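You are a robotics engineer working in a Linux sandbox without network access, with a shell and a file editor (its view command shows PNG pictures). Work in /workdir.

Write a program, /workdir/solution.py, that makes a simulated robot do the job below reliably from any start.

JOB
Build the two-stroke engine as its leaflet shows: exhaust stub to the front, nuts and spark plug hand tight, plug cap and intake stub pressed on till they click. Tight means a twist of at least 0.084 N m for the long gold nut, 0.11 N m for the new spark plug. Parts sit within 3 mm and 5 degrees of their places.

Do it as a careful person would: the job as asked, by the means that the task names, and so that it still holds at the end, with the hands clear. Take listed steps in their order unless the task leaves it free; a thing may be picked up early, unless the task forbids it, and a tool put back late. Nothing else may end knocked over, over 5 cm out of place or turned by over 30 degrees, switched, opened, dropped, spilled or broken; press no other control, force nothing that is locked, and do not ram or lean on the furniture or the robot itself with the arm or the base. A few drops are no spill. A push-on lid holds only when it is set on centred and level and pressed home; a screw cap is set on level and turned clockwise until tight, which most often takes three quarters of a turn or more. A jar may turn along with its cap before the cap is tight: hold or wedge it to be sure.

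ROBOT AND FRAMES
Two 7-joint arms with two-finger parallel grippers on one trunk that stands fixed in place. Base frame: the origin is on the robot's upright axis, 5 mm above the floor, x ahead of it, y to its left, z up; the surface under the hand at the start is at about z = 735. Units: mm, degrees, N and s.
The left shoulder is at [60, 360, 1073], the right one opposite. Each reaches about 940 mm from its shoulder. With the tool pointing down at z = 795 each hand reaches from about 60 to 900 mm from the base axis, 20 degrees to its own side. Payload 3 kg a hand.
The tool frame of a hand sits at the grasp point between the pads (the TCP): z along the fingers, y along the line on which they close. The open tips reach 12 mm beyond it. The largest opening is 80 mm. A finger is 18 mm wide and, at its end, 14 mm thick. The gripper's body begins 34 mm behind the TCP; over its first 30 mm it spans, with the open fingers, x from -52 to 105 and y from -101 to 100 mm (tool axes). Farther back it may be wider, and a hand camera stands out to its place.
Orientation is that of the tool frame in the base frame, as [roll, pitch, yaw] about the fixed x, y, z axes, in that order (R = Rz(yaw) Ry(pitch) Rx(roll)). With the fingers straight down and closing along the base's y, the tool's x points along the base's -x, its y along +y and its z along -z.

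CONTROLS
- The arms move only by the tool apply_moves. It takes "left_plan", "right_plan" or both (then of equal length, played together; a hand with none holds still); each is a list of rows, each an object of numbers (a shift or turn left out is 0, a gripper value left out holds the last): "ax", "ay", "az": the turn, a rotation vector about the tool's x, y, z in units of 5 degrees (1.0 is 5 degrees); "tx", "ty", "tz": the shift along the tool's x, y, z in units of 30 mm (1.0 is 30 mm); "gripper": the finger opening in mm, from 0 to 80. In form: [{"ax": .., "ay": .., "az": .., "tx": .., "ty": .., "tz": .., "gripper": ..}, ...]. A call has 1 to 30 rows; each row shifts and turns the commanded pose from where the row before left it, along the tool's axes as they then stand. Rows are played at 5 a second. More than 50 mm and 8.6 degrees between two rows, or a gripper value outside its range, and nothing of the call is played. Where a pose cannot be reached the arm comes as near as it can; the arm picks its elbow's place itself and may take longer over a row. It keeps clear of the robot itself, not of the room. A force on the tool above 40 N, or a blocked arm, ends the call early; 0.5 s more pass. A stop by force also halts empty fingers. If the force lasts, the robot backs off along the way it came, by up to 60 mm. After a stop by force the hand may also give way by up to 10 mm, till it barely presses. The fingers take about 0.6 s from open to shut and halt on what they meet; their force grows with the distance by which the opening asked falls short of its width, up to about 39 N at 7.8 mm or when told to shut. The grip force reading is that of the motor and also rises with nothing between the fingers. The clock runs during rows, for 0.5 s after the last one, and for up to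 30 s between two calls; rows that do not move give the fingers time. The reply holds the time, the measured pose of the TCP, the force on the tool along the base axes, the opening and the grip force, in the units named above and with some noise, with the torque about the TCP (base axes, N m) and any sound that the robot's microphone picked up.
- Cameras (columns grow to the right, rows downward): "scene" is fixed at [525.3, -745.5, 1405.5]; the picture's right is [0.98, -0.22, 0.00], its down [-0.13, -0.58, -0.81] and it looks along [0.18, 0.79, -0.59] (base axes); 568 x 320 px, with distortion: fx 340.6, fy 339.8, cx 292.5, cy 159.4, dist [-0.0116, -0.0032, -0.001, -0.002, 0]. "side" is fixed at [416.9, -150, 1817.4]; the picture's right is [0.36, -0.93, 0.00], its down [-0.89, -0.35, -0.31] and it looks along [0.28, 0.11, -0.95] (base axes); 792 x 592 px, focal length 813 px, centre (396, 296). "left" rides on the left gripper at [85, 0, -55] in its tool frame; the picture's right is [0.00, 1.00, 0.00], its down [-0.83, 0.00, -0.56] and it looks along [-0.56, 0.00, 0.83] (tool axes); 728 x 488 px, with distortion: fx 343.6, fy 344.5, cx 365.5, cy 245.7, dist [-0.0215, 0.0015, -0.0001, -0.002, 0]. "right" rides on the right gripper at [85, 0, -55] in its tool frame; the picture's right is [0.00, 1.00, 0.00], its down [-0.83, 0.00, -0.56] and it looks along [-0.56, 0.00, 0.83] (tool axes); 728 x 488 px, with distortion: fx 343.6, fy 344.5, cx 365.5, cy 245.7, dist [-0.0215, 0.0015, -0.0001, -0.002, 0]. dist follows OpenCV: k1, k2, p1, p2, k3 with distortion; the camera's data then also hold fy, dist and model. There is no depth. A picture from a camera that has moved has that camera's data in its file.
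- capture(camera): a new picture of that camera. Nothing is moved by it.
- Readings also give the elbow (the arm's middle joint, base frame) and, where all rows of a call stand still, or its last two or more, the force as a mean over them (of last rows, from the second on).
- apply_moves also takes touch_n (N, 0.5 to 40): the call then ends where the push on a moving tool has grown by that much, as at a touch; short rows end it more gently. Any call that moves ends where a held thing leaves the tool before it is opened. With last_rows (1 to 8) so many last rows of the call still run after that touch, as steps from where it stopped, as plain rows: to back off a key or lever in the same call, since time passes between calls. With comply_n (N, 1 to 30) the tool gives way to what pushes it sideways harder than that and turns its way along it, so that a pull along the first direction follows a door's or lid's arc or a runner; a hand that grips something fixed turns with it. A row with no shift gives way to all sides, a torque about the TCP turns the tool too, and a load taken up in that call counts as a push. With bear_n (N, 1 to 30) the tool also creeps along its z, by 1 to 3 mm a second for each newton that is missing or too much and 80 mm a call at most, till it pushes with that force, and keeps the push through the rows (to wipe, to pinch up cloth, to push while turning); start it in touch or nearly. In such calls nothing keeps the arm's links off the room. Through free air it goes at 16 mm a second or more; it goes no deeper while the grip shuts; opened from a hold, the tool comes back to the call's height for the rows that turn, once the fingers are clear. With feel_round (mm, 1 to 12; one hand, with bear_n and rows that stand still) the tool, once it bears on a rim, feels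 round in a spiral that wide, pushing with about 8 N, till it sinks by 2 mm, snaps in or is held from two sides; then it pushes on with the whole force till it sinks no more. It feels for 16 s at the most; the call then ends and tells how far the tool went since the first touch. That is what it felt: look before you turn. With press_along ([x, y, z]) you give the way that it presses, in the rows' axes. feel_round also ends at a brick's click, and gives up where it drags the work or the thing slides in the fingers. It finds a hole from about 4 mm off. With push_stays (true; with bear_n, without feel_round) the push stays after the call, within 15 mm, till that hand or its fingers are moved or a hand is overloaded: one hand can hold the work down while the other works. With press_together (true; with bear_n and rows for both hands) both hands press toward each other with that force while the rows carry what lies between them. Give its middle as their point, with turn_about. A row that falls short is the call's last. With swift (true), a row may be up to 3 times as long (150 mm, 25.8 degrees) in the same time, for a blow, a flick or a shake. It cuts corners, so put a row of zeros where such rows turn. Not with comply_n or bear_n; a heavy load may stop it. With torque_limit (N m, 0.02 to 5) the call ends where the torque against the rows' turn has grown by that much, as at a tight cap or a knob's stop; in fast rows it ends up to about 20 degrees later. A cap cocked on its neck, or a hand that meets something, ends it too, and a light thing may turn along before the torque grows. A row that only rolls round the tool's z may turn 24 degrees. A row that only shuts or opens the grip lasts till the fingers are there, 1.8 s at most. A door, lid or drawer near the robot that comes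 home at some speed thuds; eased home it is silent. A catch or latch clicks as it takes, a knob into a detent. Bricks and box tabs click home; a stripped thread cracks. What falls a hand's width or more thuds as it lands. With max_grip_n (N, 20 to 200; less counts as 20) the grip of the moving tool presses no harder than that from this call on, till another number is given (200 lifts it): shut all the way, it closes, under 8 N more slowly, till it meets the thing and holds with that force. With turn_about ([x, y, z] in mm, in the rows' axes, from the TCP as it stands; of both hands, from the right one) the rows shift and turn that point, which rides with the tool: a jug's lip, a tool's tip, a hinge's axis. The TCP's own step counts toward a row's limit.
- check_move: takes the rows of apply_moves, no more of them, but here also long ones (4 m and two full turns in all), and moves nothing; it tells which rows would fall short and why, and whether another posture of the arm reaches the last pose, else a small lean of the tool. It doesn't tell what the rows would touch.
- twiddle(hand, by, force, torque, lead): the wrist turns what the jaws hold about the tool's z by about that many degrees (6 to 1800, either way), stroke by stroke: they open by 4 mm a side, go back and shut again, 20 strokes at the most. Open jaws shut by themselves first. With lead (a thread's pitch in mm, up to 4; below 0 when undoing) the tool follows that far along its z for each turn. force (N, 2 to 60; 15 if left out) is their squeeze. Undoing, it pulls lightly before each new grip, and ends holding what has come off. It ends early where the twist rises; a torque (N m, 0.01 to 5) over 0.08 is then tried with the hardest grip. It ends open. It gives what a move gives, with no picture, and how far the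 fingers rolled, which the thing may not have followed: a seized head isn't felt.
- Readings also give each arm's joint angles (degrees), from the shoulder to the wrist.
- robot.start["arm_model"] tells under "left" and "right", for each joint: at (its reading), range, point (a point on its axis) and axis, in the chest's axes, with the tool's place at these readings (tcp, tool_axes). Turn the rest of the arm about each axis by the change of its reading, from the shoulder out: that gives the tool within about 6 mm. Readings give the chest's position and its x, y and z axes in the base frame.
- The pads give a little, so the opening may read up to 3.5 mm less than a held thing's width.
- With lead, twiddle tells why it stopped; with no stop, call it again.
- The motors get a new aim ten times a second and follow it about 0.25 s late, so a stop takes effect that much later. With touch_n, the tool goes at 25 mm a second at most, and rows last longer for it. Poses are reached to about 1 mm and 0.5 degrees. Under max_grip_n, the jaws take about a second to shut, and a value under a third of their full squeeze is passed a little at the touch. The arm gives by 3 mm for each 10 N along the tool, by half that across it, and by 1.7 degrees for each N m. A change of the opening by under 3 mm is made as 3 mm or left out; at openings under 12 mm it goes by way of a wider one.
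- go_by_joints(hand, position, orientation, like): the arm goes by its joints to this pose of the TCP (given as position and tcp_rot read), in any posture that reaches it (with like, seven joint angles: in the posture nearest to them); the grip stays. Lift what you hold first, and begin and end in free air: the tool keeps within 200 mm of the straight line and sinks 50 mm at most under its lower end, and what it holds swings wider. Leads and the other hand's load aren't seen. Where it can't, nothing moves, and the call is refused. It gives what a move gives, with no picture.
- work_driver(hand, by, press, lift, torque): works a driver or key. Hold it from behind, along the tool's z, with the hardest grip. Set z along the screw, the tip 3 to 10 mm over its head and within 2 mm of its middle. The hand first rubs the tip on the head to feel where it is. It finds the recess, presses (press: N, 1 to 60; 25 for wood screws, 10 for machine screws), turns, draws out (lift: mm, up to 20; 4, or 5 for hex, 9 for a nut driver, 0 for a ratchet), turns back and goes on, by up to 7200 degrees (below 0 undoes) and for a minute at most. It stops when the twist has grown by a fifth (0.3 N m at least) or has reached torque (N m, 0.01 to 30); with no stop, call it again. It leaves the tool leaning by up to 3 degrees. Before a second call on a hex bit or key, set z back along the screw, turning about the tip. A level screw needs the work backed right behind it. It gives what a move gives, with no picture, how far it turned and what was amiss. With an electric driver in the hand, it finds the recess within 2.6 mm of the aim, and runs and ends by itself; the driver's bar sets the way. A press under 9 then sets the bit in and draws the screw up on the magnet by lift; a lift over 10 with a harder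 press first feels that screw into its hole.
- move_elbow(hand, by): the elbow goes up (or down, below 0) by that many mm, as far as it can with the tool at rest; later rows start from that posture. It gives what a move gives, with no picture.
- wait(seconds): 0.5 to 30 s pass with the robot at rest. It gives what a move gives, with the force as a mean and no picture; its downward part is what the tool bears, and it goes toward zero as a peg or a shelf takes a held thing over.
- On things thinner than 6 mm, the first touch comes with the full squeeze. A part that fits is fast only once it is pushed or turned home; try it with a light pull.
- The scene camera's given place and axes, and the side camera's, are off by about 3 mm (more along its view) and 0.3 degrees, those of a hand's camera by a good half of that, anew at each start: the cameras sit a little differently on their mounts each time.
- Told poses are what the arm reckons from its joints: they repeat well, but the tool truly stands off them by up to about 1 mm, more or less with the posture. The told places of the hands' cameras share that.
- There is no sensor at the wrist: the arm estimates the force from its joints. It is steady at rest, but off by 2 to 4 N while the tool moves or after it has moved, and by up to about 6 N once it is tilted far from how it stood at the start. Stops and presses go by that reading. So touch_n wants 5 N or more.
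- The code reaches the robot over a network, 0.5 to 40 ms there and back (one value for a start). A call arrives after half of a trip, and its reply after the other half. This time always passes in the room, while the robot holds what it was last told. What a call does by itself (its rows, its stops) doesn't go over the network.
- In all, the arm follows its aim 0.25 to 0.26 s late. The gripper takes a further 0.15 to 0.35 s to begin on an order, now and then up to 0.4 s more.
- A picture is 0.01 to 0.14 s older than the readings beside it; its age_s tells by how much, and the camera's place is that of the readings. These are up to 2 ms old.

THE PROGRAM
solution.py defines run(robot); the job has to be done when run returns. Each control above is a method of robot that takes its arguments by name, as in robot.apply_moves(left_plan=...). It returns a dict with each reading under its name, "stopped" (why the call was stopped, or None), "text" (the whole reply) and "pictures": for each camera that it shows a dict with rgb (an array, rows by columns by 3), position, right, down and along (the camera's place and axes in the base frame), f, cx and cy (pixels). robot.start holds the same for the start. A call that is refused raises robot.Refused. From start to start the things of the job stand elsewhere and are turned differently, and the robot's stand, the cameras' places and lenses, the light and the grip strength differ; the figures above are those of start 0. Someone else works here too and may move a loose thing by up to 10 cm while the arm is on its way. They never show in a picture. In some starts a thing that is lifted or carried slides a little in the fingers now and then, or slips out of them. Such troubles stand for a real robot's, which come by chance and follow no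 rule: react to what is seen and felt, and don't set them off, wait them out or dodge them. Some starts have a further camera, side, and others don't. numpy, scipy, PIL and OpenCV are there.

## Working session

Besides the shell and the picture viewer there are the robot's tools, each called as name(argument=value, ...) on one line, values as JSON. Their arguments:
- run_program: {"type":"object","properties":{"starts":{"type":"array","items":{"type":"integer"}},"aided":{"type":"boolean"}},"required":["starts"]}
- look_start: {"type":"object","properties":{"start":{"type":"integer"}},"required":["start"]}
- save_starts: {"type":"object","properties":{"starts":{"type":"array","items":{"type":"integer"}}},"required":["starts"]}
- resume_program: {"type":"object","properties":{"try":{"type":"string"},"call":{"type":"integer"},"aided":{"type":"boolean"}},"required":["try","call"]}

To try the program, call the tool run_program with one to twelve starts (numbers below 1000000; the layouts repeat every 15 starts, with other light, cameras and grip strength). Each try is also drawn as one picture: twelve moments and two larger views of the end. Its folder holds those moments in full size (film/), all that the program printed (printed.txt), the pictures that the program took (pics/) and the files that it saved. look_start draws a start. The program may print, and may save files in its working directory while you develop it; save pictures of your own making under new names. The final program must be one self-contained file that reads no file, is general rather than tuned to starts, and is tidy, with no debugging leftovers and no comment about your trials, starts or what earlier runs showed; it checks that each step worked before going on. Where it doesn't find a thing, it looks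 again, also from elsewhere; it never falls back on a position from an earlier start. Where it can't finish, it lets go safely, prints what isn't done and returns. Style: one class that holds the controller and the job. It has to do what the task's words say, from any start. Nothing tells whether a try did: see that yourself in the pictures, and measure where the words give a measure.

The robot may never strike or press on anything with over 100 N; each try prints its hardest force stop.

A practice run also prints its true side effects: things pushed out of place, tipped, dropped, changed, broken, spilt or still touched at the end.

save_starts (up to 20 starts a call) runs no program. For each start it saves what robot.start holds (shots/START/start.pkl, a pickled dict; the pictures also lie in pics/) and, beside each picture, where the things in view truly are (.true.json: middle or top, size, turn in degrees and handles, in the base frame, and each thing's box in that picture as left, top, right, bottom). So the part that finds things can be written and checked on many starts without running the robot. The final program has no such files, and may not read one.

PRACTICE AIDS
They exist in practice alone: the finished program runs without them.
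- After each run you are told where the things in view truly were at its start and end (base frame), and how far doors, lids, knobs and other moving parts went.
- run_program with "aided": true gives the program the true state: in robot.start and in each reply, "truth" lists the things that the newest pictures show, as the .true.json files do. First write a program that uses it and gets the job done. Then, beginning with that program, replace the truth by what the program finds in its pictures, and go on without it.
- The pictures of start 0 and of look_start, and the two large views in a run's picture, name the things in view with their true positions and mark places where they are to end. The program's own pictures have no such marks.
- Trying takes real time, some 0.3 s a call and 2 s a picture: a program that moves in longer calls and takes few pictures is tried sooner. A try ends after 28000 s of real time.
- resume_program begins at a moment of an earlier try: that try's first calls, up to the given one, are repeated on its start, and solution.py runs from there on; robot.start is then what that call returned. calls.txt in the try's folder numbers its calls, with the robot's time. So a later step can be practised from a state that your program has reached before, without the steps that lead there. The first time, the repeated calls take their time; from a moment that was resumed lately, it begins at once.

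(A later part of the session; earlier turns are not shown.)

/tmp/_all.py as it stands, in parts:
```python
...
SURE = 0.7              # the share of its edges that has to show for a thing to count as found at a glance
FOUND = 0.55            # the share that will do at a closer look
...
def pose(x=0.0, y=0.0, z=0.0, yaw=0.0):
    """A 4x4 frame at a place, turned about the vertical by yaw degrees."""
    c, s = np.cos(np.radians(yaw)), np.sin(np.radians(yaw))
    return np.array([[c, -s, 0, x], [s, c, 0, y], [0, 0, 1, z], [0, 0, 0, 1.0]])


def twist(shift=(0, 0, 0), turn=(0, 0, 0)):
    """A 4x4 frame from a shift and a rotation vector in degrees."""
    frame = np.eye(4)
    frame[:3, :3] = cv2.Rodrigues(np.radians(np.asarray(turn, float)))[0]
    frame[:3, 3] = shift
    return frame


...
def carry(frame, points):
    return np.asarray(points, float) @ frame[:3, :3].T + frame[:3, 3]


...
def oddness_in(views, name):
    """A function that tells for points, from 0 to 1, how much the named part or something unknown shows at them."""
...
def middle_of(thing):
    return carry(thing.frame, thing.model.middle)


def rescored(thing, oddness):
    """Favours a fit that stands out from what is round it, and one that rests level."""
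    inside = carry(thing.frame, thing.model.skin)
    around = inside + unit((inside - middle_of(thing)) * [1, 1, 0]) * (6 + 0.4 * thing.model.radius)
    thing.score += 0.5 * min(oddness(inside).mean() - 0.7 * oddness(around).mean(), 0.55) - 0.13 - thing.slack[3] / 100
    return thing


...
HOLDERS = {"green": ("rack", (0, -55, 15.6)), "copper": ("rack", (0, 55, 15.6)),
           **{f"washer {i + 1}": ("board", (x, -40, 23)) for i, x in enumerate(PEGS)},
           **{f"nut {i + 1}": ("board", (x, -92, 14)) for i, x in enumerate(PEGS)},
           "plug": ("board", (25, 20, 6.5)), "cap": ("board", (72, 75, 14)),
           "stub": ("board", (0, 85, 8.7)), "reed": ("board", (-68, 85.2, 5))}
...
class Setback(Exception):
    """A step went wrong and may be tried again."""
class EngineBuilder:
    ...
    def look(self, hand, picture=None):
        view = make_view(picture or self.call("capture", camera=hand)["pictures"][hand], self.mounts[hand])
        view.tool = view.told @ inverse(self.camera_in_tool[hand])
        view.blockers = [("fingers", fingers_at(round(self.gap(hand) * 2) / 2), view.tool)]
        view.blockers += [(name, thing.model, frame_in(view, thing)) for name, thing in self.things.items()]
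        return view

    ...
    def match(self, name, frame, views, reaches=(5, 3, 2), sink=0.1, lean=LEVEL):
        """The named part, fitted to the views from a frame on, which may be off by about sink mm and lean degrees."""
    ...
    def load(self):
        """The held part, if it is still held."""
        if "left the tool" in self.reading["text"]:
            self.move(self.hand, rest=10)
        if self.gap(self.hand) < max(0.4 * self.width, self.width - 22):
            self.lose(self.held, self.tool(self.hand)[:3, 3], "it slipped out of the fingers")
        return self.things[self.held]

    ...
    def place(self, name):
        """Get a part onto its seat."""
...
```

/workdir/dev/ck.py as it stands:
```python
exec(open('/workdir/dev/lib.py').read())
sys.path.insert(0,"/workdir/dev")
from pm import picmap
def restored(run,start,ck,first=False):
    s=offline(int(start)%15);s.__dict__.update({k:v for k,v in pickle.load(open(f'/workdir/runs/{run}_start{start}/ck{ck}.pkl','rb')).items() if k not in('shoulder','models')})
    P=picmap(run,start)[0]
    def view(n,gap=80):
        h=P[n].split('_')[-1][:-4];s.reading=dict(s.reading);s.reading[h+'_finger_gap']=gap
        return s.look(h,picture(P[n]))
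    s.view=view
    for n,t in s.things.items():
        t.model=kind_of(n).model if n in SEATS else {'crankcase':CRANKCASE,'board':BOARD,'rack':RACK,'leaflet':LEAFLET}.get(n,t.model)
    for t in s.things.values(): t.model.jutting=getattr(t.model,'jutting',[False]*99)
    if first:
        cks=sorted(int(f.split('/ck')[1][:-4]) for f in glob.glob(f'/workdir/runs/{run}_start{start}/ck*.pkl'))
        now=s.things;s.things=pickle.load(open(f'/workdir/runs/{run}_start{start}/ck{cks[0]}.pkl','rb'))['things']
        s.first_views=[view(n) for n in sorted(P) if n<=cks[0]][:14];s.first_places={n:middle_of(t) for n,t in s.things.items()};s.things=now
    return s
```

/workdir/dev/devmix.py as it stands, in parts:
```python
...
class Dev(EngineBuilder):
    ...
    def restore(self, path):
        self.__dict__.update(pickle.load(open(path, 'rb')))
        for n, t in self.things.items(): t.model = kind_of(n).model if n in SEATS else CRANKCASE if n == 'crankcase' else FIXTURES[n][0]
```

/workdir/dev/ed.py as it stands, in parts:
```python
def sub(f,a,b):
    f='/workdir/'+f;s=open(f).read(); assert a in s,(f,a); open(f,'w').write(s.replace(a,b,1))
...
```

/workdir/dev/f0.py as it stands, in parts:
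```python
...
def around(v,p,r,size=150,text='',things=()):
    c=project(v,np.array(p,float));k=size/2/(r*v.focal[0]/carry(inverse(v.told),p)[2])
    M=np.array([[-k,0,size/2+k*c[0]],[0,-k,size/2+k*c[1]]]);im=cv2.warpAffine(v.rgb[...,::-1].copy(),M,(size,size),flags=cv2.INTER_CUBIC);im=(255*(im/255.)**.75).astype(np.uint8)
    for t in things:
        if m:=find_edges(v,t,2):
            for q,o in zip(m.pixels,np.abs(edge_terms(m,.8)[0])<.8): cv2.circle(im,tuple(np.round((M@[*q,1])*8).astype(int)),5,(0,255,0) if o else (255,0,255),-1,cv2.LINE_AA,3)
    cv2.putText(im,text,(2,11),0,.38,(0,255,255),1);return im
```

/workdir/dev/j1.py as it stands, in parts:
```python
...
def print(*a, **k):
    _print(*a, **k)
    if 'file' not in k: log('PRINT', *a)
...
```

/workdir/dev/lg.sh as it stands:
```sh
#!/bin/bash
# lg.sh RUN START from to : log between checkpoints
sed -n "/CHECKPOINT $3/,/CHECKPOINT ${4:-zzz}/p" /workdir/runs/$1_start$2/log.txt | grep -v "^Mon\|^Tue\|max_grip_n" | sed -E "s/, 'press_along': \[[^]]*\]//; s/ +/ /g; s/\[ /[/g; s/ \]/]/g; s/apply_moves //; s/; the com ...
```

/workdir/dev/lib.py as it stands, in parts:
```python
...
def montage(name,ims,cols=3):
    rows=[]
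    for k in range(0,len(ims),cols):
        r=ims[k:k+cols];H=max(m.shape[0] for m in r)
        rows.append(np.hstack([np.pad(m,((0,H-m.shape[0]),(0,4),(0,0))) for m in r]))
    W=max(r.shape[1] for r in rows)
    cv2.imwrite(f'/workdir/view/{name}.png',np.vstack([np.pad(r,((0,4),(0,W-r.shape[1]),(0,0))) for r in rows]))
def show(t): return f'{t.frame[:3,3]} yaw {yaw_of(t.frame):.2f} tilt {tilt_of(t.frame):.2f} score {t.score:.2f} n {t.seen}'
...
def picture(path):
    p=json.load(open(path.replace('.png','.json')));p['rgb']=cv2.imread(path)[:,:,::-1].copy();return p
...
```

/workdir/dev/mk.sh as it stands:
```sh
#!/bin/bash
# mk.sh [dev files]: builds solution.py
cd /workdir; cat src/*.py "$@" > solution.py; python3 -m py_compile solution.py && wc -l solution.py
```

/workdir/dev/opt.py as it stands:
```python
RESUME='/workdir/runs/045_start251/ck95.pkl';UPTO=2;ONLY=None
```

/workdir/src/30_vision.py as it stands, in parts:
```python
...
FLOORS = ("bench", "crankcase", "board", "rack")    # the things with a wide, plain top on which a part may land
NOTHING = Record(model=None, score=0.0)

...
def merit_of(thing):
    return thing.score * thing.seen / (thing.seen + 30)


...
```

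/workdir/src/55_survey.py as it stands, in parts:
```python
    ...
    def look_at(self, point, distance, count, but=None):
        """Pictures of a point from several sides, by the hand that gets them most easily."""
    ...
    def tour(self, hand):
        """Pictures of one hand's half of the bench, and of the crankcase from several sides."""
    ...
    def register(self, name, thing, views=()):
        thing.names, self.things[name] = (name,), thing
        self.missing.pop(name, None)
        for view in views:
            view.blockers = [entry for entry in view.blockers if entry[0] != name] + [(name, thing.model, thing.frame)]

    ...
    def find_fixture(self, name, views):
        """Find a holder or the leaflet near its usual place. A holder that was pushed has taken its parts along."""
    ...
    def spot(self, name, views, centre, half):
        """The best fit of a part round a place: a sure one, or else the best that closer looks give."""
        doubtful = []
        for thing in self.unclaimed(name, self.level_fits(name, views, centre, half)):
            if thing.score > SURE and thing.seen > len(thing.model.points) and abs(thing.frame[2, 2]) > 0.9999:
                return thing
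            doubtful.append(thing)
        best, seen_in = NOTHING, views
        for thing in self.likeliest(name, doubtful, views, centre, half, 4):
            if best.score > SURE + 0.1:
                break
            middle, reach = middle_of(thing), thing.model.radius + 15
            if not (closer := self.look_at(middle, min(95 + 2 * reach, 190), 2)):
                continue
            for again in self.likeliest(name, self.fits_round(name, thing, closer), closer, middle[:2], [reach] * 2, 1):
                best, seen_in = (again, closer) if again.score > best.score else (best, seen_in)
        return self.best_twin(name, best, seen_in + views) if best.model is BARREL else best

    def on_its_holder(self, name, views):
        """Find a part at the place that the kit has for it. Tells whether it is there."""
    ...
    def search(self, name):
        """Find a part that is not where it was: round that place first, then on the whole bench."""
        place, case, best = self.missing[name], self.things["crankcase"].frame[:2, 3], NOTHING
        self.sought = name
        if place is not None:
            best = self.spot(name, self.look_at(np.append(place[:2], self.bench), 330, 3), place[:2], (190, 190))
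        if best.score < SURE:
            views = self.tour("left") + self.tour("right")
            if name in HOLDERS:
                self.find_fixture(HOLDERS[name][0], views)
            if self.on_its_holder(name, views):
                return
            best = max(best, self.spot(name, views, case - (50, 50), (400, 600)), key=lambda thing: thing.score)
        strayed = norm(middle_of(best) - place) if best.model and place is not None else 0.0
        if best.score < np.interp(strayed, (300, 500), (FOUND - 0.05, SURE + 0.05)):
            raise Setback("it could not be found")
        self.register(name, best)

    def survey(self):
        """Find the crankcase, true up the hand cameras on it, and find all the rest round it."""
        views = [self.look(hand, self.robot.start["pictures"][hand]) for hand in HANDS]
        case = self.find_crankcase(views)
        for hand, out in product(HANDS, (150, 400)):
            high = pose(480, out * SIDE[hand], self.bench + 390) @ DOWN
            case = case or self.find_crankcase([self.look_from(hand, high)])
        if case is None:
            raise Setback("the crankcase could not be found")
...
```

```bash
cd /workdir && export OMP_NUM_THREADS=1 && cat > dev/u5.py <<'E'
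exec(open('/workdir/dev/f0.py').read())
s=restored('048','251',137);s.first_views=[]
L=lambda n:s.look(n.split('_')[1],picture(f'/workdir/runs/048_start251/pics/{n}.png'))
V=[L(n) for n in ['169_right','172_right','180_right','184_right','187_right','191_right']]
n='dowel 1';best=[]
for yaw in range(0,180,10):
  for dx in (-4,0,4):
    for dy in (-4,0,4):
        f=pose(775.6+dx,-149.7+dy,s.bench+5.4,yaw)@twist(turn=(0,90,0))@twist((0,0,-7.5))
        best.append(s.match(n,f,V[3:],(6,3,2)))
best.sort(key=merit_of,reverse=True)
for t in best[:3]: print(show(t),middle_of(t),t.frame[:3,2])
t=best[0]
odd=oddness_in(V[3:5],n);u=s.match(n,t.frame,V[3:5]);print(show(u));print(show(rescored(u,odd)), odd(carry(u.frame,u.model.skin)).mean())
montage('a',[around(v,middle_of(t),22,330,'',[t]) for v in V]+[around(v,middle_of(t),22,330,'') for v in V[3:]],3)
E
python dev/u5.py
```

```text
[ 777.12 -145.57  755.27] yaw 149.58 tilt 90.00 score 0.53 n 304 [ 770.41 -142.21  755.27] [-0.89  0.45  0.  ]
[ 776.99 -145.94  755.25] yaw 141.32 tilt 90.00 score 0.50 n 302 [ 770.42 -142.31  755.25] [-0.88  0.48  0.  ]
[ 776.33 -147.03  755.33] yaw 159.81 tilt 90.00 score 0.47 n 312 [ 769.31 -144.38  755.33] [-0.94  0.35  0.  ]
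[ 777.5  -144.04  755.29] yaw 155.20 tilt 90.00 score 0.47 n 208
[ 777.5  -144.04  755.29] yaw 155.20 tilt 90.00 score 0.53 n 208 0.4476590270797412
```

View /workdir/view/a.png

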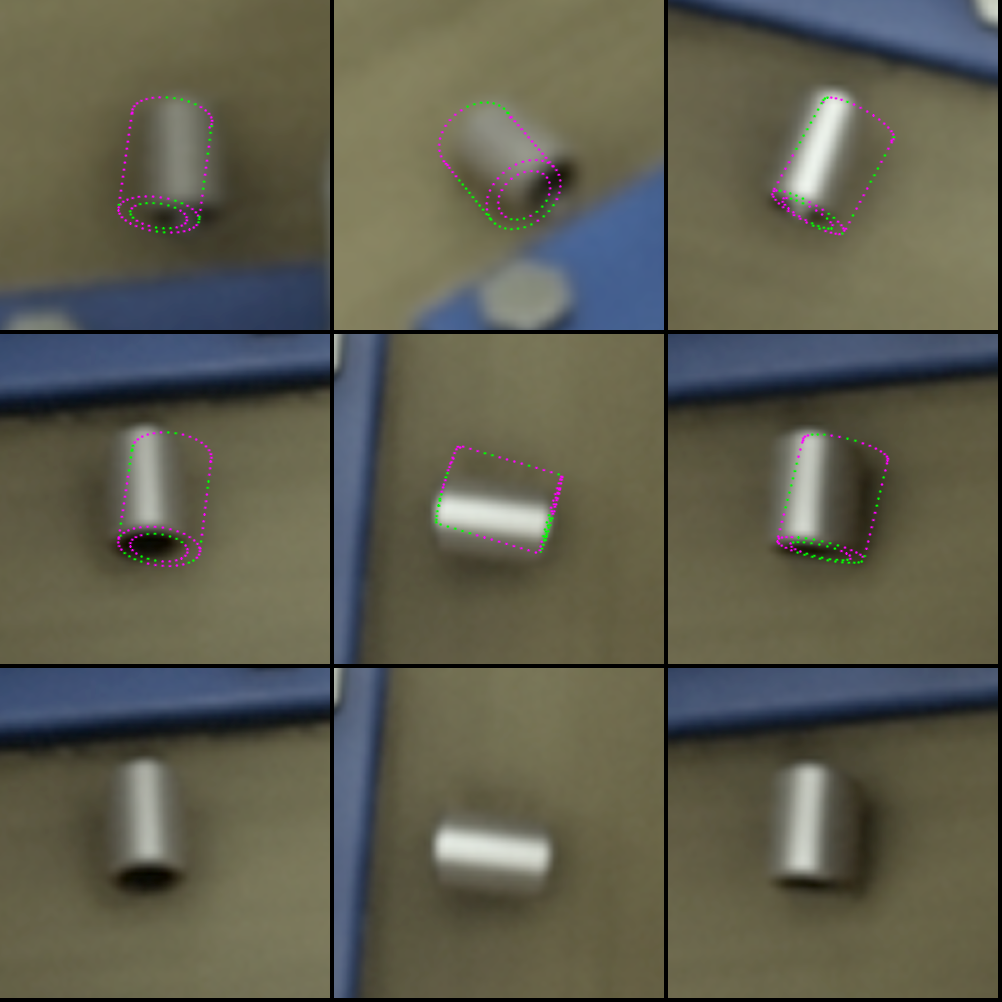

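```bash
cd /workdir && python - <<'E'
exec(open('dev/ed.py').read())
print(open('dev/ed.py').read())
f='src/55_survey.py'
s=open(f).read()
old=s[s.index("        self.sought = name\n"):s.index("    def survey(self):")]
new='''        self.sought = name

        def trust(thing):
            strayed = norm(middle_of(thing) - place) if thing.model and place is not None else 0.0
            return thing.score - np.interp(strayed, (300, 500), (0, 0.25))

        if place is not None:
            best = self.spot(name, self.look_at(np.append(place[:2], self.bench), 330, 3), place[:2], (190, 190))
        if best.score < SURE:
            views = self.tour("left") + self.tour("right")
            if name in HOLDERS:
                self.find_fixture(HOLDERS[name][0], views)
            if self.on_its_holder(name, views):
                return
            best = max(best, self.spot(name, views, case - (50, 50), (400, 600)), key=trust)
        if trust(best) < FOUND - 0.05:
            raise Setback("it could not be found")
        self.register(name, best)

'''
s=s.replace(old,new)
s=s.replace("best, seen_in = (again, closer) if again.score > best.score else (best, seen_in)","best, seen_in = (again, closer) if merit_of(again) > merit_of(best) else (best, seen_in)")
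open(f,'w').write(s)
f='src/30_vision.py';s=open(f).read();s=s.replace("NOTHING = Record(model=None, score=0.0)","NOTHING = Record(model=None, score=0.0, seen=0)");open(f,'w').write(s)
E
echo "RESUME='/workdir/runs/048_start251/ck137.pkl';UPTO=2;ONLY=None" > dev/opt.py; dev/mk.sh dev/devmix.py dev/opt.py dev/j1.py; sed -n 135,139p runs/048_start251/calls.txt; grep -n "first_views" src/*.py
```

```text
def sub(f,a,b):
    f='/workdir/'+f;s=open(f).read(); assert a in s,(f,a); open(f,'w').write(s.replace(a,b,1))
def cut(f,a,b,new):
    f='/workdir/'+f;s=open(f).read(); i=s.index(a); j=s.index(b,i) if b else len(s); open(f,'w').write(s[:i]+new+s[j:])

2251 solution.py
135 364.5 s apply_moves
136 365.2 s apply_moves
137 366.6 s apply_moves
138 370.8 s apply_moves
139 372.7 s apply_moves
src/50_arms.py:110:        self.first_views, self.first_places, self.shunned, self.sounds = [], {}, [], set()
src/55_survey.py:176:                if merit_of(self.match(name, thing.frame, self.first_views, (2,))) > max(0.3, thing.score - 0.25):
src/55_survey.py:270:        self.first_views, self.first_places = views, {name: middle_of(thing) for name, thing in self.things.items()}
```

```bash
cd /workdir && export OMP_NUM_THREADS=1 && ls runs/045_start251/pics/*.png | head -22 | xargs -n1 basename | tr '\n' ' '; cat > dev/u6.py <<'E'
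exec(open('/workdir/dev/f0.py').read())
s=restored('048','251',137)
print(s.first_places.keys(), s.first_places.get('dowel 1'), s.first_places.get('dowel 2'), s.things['dowel 2'].frame[:3,3])
F=[f for f in sorted(glob.glob('/workdir/runs/045_start251/pics/*.png')) if f[-8:] in('left.png','ight.png')][:16]
V=[s.look(f.split('_')[-1][:-4],picture(f)) for f in F]
pickle.dump(V,open('/workdir/runs/045_start251/first.pkl','wb'))
E
python dev/u6.py; python - <<'E'
exec(open('/workdir/dev/ed.py').read())
sub('dev/devmix.py',"        for n, t in self.things.items(): t.model","        if globals().get('FIRST'): self.first_views = pickle.load(open(FIRST, 'rb'))\n        for n, t in self.things.items(): t.model")
E
echo "RESUME='/workdir/runs/048_start251/ck137.pkl';UPTO=2;ONLY=None;FIRST='/workdir/runs/045_start251/first.pkl'" > dev/opt.py; dev/mk.sh dev/devmix.py dev/opt.py dev/j1.py
```

```text
000_left.png 000_right.png 000_scene.png 000_side.png 006_left.png 010_left.png 013_left.png 017_left.png 021_left.png 024_left.png 028_left.png 035_right.png 038_right.png 042_right.png 046_right.png 049_right.png 053_right.png 057_right.png 061_right.png 066_right.png 073_right.png 076_right.png dict_keys([]) None None [ 827.   -193.    749.83]
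2252 solution.py
```

```bash
cd /workdir && python - <<'E'
exec(open('/workdir/dev/ed.py').read())
sub('dev/devmix.py',"self.first_views = pickle.load(open(FIRST, 'rb'))","self.first_views = pickle.load(open(FIRST, 'rb')); self.first_places = {'dowel 1': np.array([712., -135, 765]), 'dowel 2': np.array([827., -193, 757])}")
E
dev/mk.sh dev/devmix.py dev/opt.py dev/j1.py
```

```text
2252 solution.py
```

resume_program(try="048_start251", call=137)

```text
start 251: the program ran to its end; ended at 1368 s after 311 calls; force stops 0; side effects: none; picture: runs/049_start251/film.png
truly, at the start (base frame, mm): green base gasket middle [737.0, 140.0, 767.0], turned -102.0 degrees; copper head gasket middle [845.0, 117.0, 767.0], turned -102.0 degrees; finned cylinder barrel middle [509.0, -202.0, 781.0], turned -42.0 degrees; small finned head middle [796.0, -7.0, 763.0], turned 93.0 degrees; hollow dowel middle [827.0, -193.0, 757.0], turned -73.0 degrees; hollow dowel middle [712.0, -135.0, 765.0], turned 88.0 degrees; thick black washer middle [558.0, -369.0, 774.0], turned -100.0 degrees; thick black washer middle [550.0, -419.0, 774.0], turned -100.0 degrees; thick black washer middle [541.0, -468.0, 774.0], turned -100.0 degrees; thick black washer middle [532.0, -517.0, 774.0], turned -100.0 degrees; reed valve middle [772.0, -463.0, 766.0], turned -90.0 degrees; long gold nut middle [507.0, -360.0, 773.0], turned -100.0 degrees; long gold nut middle [499.0, -410.0, 773.0], turned -100.0 degrees; long gold nut middle [490.0, -459.0, 773.0], turned -100.0 degrees; long gold nut middle [481.0, -508.0, 773.0], turned -100.0 degrees; new spark plug middle [600.0, -478.0, 789.0], turned -100.0 degrees
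truly, at the end (base frame, mm): green base gasket middle [737.0, 140.0, 767.0], turned -102.0 degrees; copper head gasket middle [845.0, 117.0, 767.0], turned -102.0 degrees; finned cylinder barrel middle [509.0, -202.0, 781.0], turned -42.0 degrees; small finned head middle [564.0, 16.0, 763.0], turned -180.0 degrees; hollow dowel middle [827.0, -193.0, 757.0], turned -73.0 degrees; hollow dowel middle [769.0, -145.0, 755.0], turned -107.0 degrees; thick black washer middle [558.0, -369.0, 774.0], turned -100.0 degrees; thick black washer middle [550.0, -419.0, 774.0], turned -100.0 degrees; thick black washer middle [541.0, -468.0, 774.0], turned -100.0 degrees; thick black washer middle [532.0, -517.0, 774.0], turned -100.0 degrees; reed valve middle [772.0, -463.0, 766.0], turned -90.0 degrees; long gold nut middle [507.0, -360.0, 773.0], turned -100.0 degrees; long gold nut middle [499.0, -410.0, 773.0], turned -100.0 degrees; long gold nut middle [490.0, -459.0, 773.0], turned -100.0 degrees; long gold nut middle [481.0, -508.0, 773.0], turned -100.0 degrees; new spark plug middle [600.0, -479.0, 789.0], turned -100.0 degrees
The dowel: the hand could not get at it.
The dowel: the hand could not get at it.
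The dowel: the hand could not get at it.
The dowel: the hand could not get at it.
The dowel: the hand could not get at it.
The dowel: the hand could not get at it.
The dowel: the hand could not get at it.
The dowel: the hand could not get at it.
The dowel: the hand could not get at it.
FAILED Setback('the hand could not get at it')
fitted 0
```

```bash
cd /workdir && W=200 dev/lg.sh 049 251 dowel | grep -v " joints " | head -90
```

```text
CHECKPOINT dowel 1 call 137 clock 366.6
CHECKPOINT search call 137 clock 366.6
 spot #182 dowel 1 [776.47 -145.69 755.12] yaw -160.96 tilt 89.98 score 0.65 n 211
 spot #266 dowel 1 [776.76 -148.31 755.12] yaw -99.48 tilt 90.00 score 0.64 n 206
 TRUE []
PLAN dowel 1 right c29 det2 tilt 6 grip 84 w10.5 yaw 170 turn -54 span 701 open 60 CRAMPED swivel -54 76s
 #281 right {touch_n: 7} p[781.1, -127.8, 777.2] F[-0.3, -0.3, -0.6] gap 60.0/0.1 the right wrist leant on something, up to 13 N | row 5: the arm was blocked
PRINT The dowel: the hand could not get at it.
PLAN dowel 1 right c30 det2 tilt 7 grip 83 w10.5 yaw -10 turn 127 span 702 open 54 CRAMPED swivel -59 74s
PLAN dowel 1 right c30 det2 tilt 7 grip 84 w10.5 yaw -9 turn 126 span 700 open 58 CRAMPED swivel -49 82s
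 #300 right {touch_n: 7} p[776.9, -126.6, 775.3] F[0.3, 0.4, 2.0] gap 54.0/0.0 the right wrist leant on something, up to 32 N
PRINT The dowel: the hand could not get at it.
PLAN dowel 1 right c36 det2 tilt 3 grip 93 w10.5 yaw -1 turn 129 span 685 open 75 CRAMPED swivel -29 73s
PLAN dowel 1 right c36 det2 tilt 7 grip 97 w10.5 yaw -3 turn 128 span 698 open 77 CRAMPED swivel -33 79s
 #301 right {} p[775.5, -129.7, 855.6] F[-0.1, 1.3, 0.0] gap 54.0/0.0 the right wrist leant on something, up to 30 N
 #316 right {touch_n: 7} p[775.4, -112.8, 778.9] F[1.4, 0.3, 1.3] gap 75.0/0.2 the right wrist leant on something, up to 37 N | row 15: the arm was blocked
PRINT The dowel: the hand could not get at it.
PLAN dowel 1 right c33 det2 tilt 7 grip 84 w10.5 yaw 165 turn -55 span 699 open 31 CRAMPED swivel -78 76s
PLAN dowel 1 right c33 det2 tilt 7 grip 84 w10.5 yaw 165 turn -55 span 699 open 31 CRAMPED swivel -79 83s
 #317 right {} p[775.1, -113.2, 864.7] F[0.3, 1.2, 1.5] gap 75.0/0.0 the right wrist leant on something, up to 8 N
 #331 right {touch_n: 7} p[783.9, -137.3, 788.4] F[0.5, 0.5, 0.9] gap 31.0/0.1 the right wrist leant on something, up to 48 N | row 16: the arm was blocked (hand on something outside)
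PRINT The dowel: the hand could not get at it.
PLAN dowel 1 right c36 det2 tilt 7 grip 84 w10.5 yaw 171 turn -56 span 701 open 63 CRAMPED swivel -46 78s
PLAN dowel 1 right c35 det2 tilt 10 grip 100 w10.5 yaw 176 turn -56 span 706 open 80 CRAMPED swivel -29 80s
PLAN head right c10 det1 tilt 12 grip 12 w34 yaw -177 turn -72 span 698 open 44 0s
 at [795.69 -7.47 749.87] yaw -86.82 tilt 0.05 score 0.87 n 1663 turn err -0.0
 hold #348 [-4.42 0.52 -25.19] r[-9.35 9.75 -89.52] 0.75/452 LOOSE 33.8
 hold #354 [-4.4 0.51 -25.19] r[-9.31 9.72 -89.63] 0.81/454 firm 33.8
 hold #363 [-4.38 0.51 -25.18] r[-9.29 9.69 -89.64] 0.81/454 firm 33.8
 line_up ([-160. -160. 0.] r[0. -0. 103.98], drop 0.0)
 #364 right {touch_n: 6} p[564.2, 15.4, 774.9] F[1.1, 1.1, -1.4] gap 33.8/41.4 row 4: TOUCH
 lower True 8.0 [0.2 -0.09 -0.49] r[0.01 0.06 0.28]
PLAN dowel 1 right c35 det2 tilt 11 grip 101 w10.5 yaw 176 turn -58 span 710 open 80 CRAMPED swivel -26 84s
 #379 right {touch_n: 7} p[774.7, -112.2, 771.0] F[1.0, -0.7, 1.6] gap 79.8/0.0 the right wrist leant on something, up to 22 N
PRINT The dowel: the hand could not get at it.
PLAN dowel 1 right c36 det2 tilt 6 grip 84 w10.5 yaw 170 turn -54 span 701 open 61 CRAMPED swivel -57 80s
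PLAN dowel 1 right c35 det2 tilt 6 grip 84 w10.5 yaw 170 turn -55 span 701 open 62 CRAMPED swivel -49 80s
 #380 right {} p[772.9, -112.7, 859.1] F[0.9, 0.4, 1.0] gap 79.8/0.0 the right wrist leant on something, up to 21 N
 #391 right {touch_n: 7} p[785.1, -122.3, 776.3] F[1.7, -1.4, -0.8] gap 60.8/0.1 the right wrist leant on something, up to 42 N | row 17: the arm was blocked (hand on something outside)
PRINT The dowel: the hand could not get at it.
PLAN dowel 1 right c36 det2 tilt 6 grip 85 w10.5 yaw -11 turn 127 span 700 open 52 CRAMPED swivel -63 77s
PLAN dowel 1 right c37 det2 tilt 6 grip 84 w10.5 yaw -10 turn 127 span 701 open 57 CRAMPED swivel -65 81s
 #392 right {} p[785.0, -123.5, 864.4] F[1.0, 1.7, -1.6] gap 60.8/0.1 the right wrist leant on something, up to 12 N
 #412 right {touch_n: 7} p[779.1, -127.2, 777.2] F[1.3, 1.1, 0.2] gap 51.8/0.1 the right wrist leant on something, up to 40 N
PRINT The dowel: the hand could not get at it.
PLAN dowel 1 right c42 det2 tilt 9 grip 98 w10.5 yaw -4 turn 125 span 703 open 78 CRAMPED swivel -30 80s
PLAN dowel 1 right c42 det2 tilt 9 grip 99 w10.5 yaw 176 turn -56 span 702 open 80 CRAMPED swivel -26 84s
 #413 right {} p[776.9, -131.2, 851.6] F[1.0, -0.4, 1.2] gap 51.8/0.0 the right wrist leant on something, up to 40 N
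 #430 right {touch_n: 7} p[775.7, -111.8, 773.2] F[-0.5, 1.3, 1.7] gap 77.8/0.1 the right wrist leant on something, up to 28 N | row 17: the arm was blocked (hand on something outside)
PRINT The dowel: the hand could not get at it.
PLAN dowel 1 right c42 det2 tilt 11 grip 101 w10.5 yaw 176 turn -56 span 709 open 80 CRAMPED swivel -30 82s
PLAN dowel 1 right c44 det2 tilt 7 grip 83 w10.5 yaw 169 turn -52 span 703 open 63 CRAMPED swivel -70 80s
 #431 right {} p[775.3, -112.6, 865.4] F[1.5, 0.9, -0.5] gap 77.8/0.0 the right wrist leant on something, up to 8 N
 #441 right {touch_n: 7} p[776.8, -112.2, 771.6] F[0.5, 0.1, 0.1] gap 77.8/0.1 the right wrist leant on something, up to 23 N
PRINT The dowel: the hand could not get at it.
Traceback (most recent call last):
 File "solution.py", line 2244, in run
 for n in list(SEATS)[len(s.fitted):UPTO]: s.install(n)
 ~~~~~~~~~^^^
 File "solution.py", line 2226, in _install
 return EngineBuilder.install(s, n)
 ~~~~~~~~~~~~~~~~~~~~~^^^^^^
 File "solution.py", line 2129, in install
 self.persist(self.place, name)
 ~~~~~~~~~~~~^^^^^^^^^^^^^^^^^^
 File "solution.py", line 2122, in persist
 return step(name)
 File "solution.py", line 2051, in place
 if not any(self.bring(name, seat) for _ in range(5)):
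 ~~~^^^^^^^^^^^^^^^^^^^^^^^^^^^^^^^^^^^^^^^^^^
 File "solution.py", line 2051, in <genexpr>
 if not any(self.bring(name, seat) for _ in range(5)):
 ~~~~~~~~~~^^^^^^^^^^^^
 File "solution.py", line 2032, in bring
 self.take(name, way)
 ~~~~~~~~~^^^^^^^^^^^
 File "solution.py", line 1772, in take
 view = self.approach(name, way)
 File "solution.py", line 2199, in new
 t0 = time.process_time(); r = old(s, *a, **k); s.dt = time.process_time() - t0
 ~~~^^^^^^^^^^^^
 File "solution.py", line 1762, in approach
 self.doubt(name, "the hand could not get at it")
 ~~~~~~~~~~^^^^^^^^^^^^^^^^^^^^^^^^^^^^^^^^^^^^^^
 File "solution.py", line 1720, in doubt
 raise Setback(reason)
<run_path>.Setback: the hand could not get at it

PRINT FAILED Setback(the hand could not get at it)
 #442 right {} p[774.7, -112.8, 878.2] F[0.9, 0.2, -0.6] gap 77.8/0.1 the right wrist leant on something, up to 23 N
```

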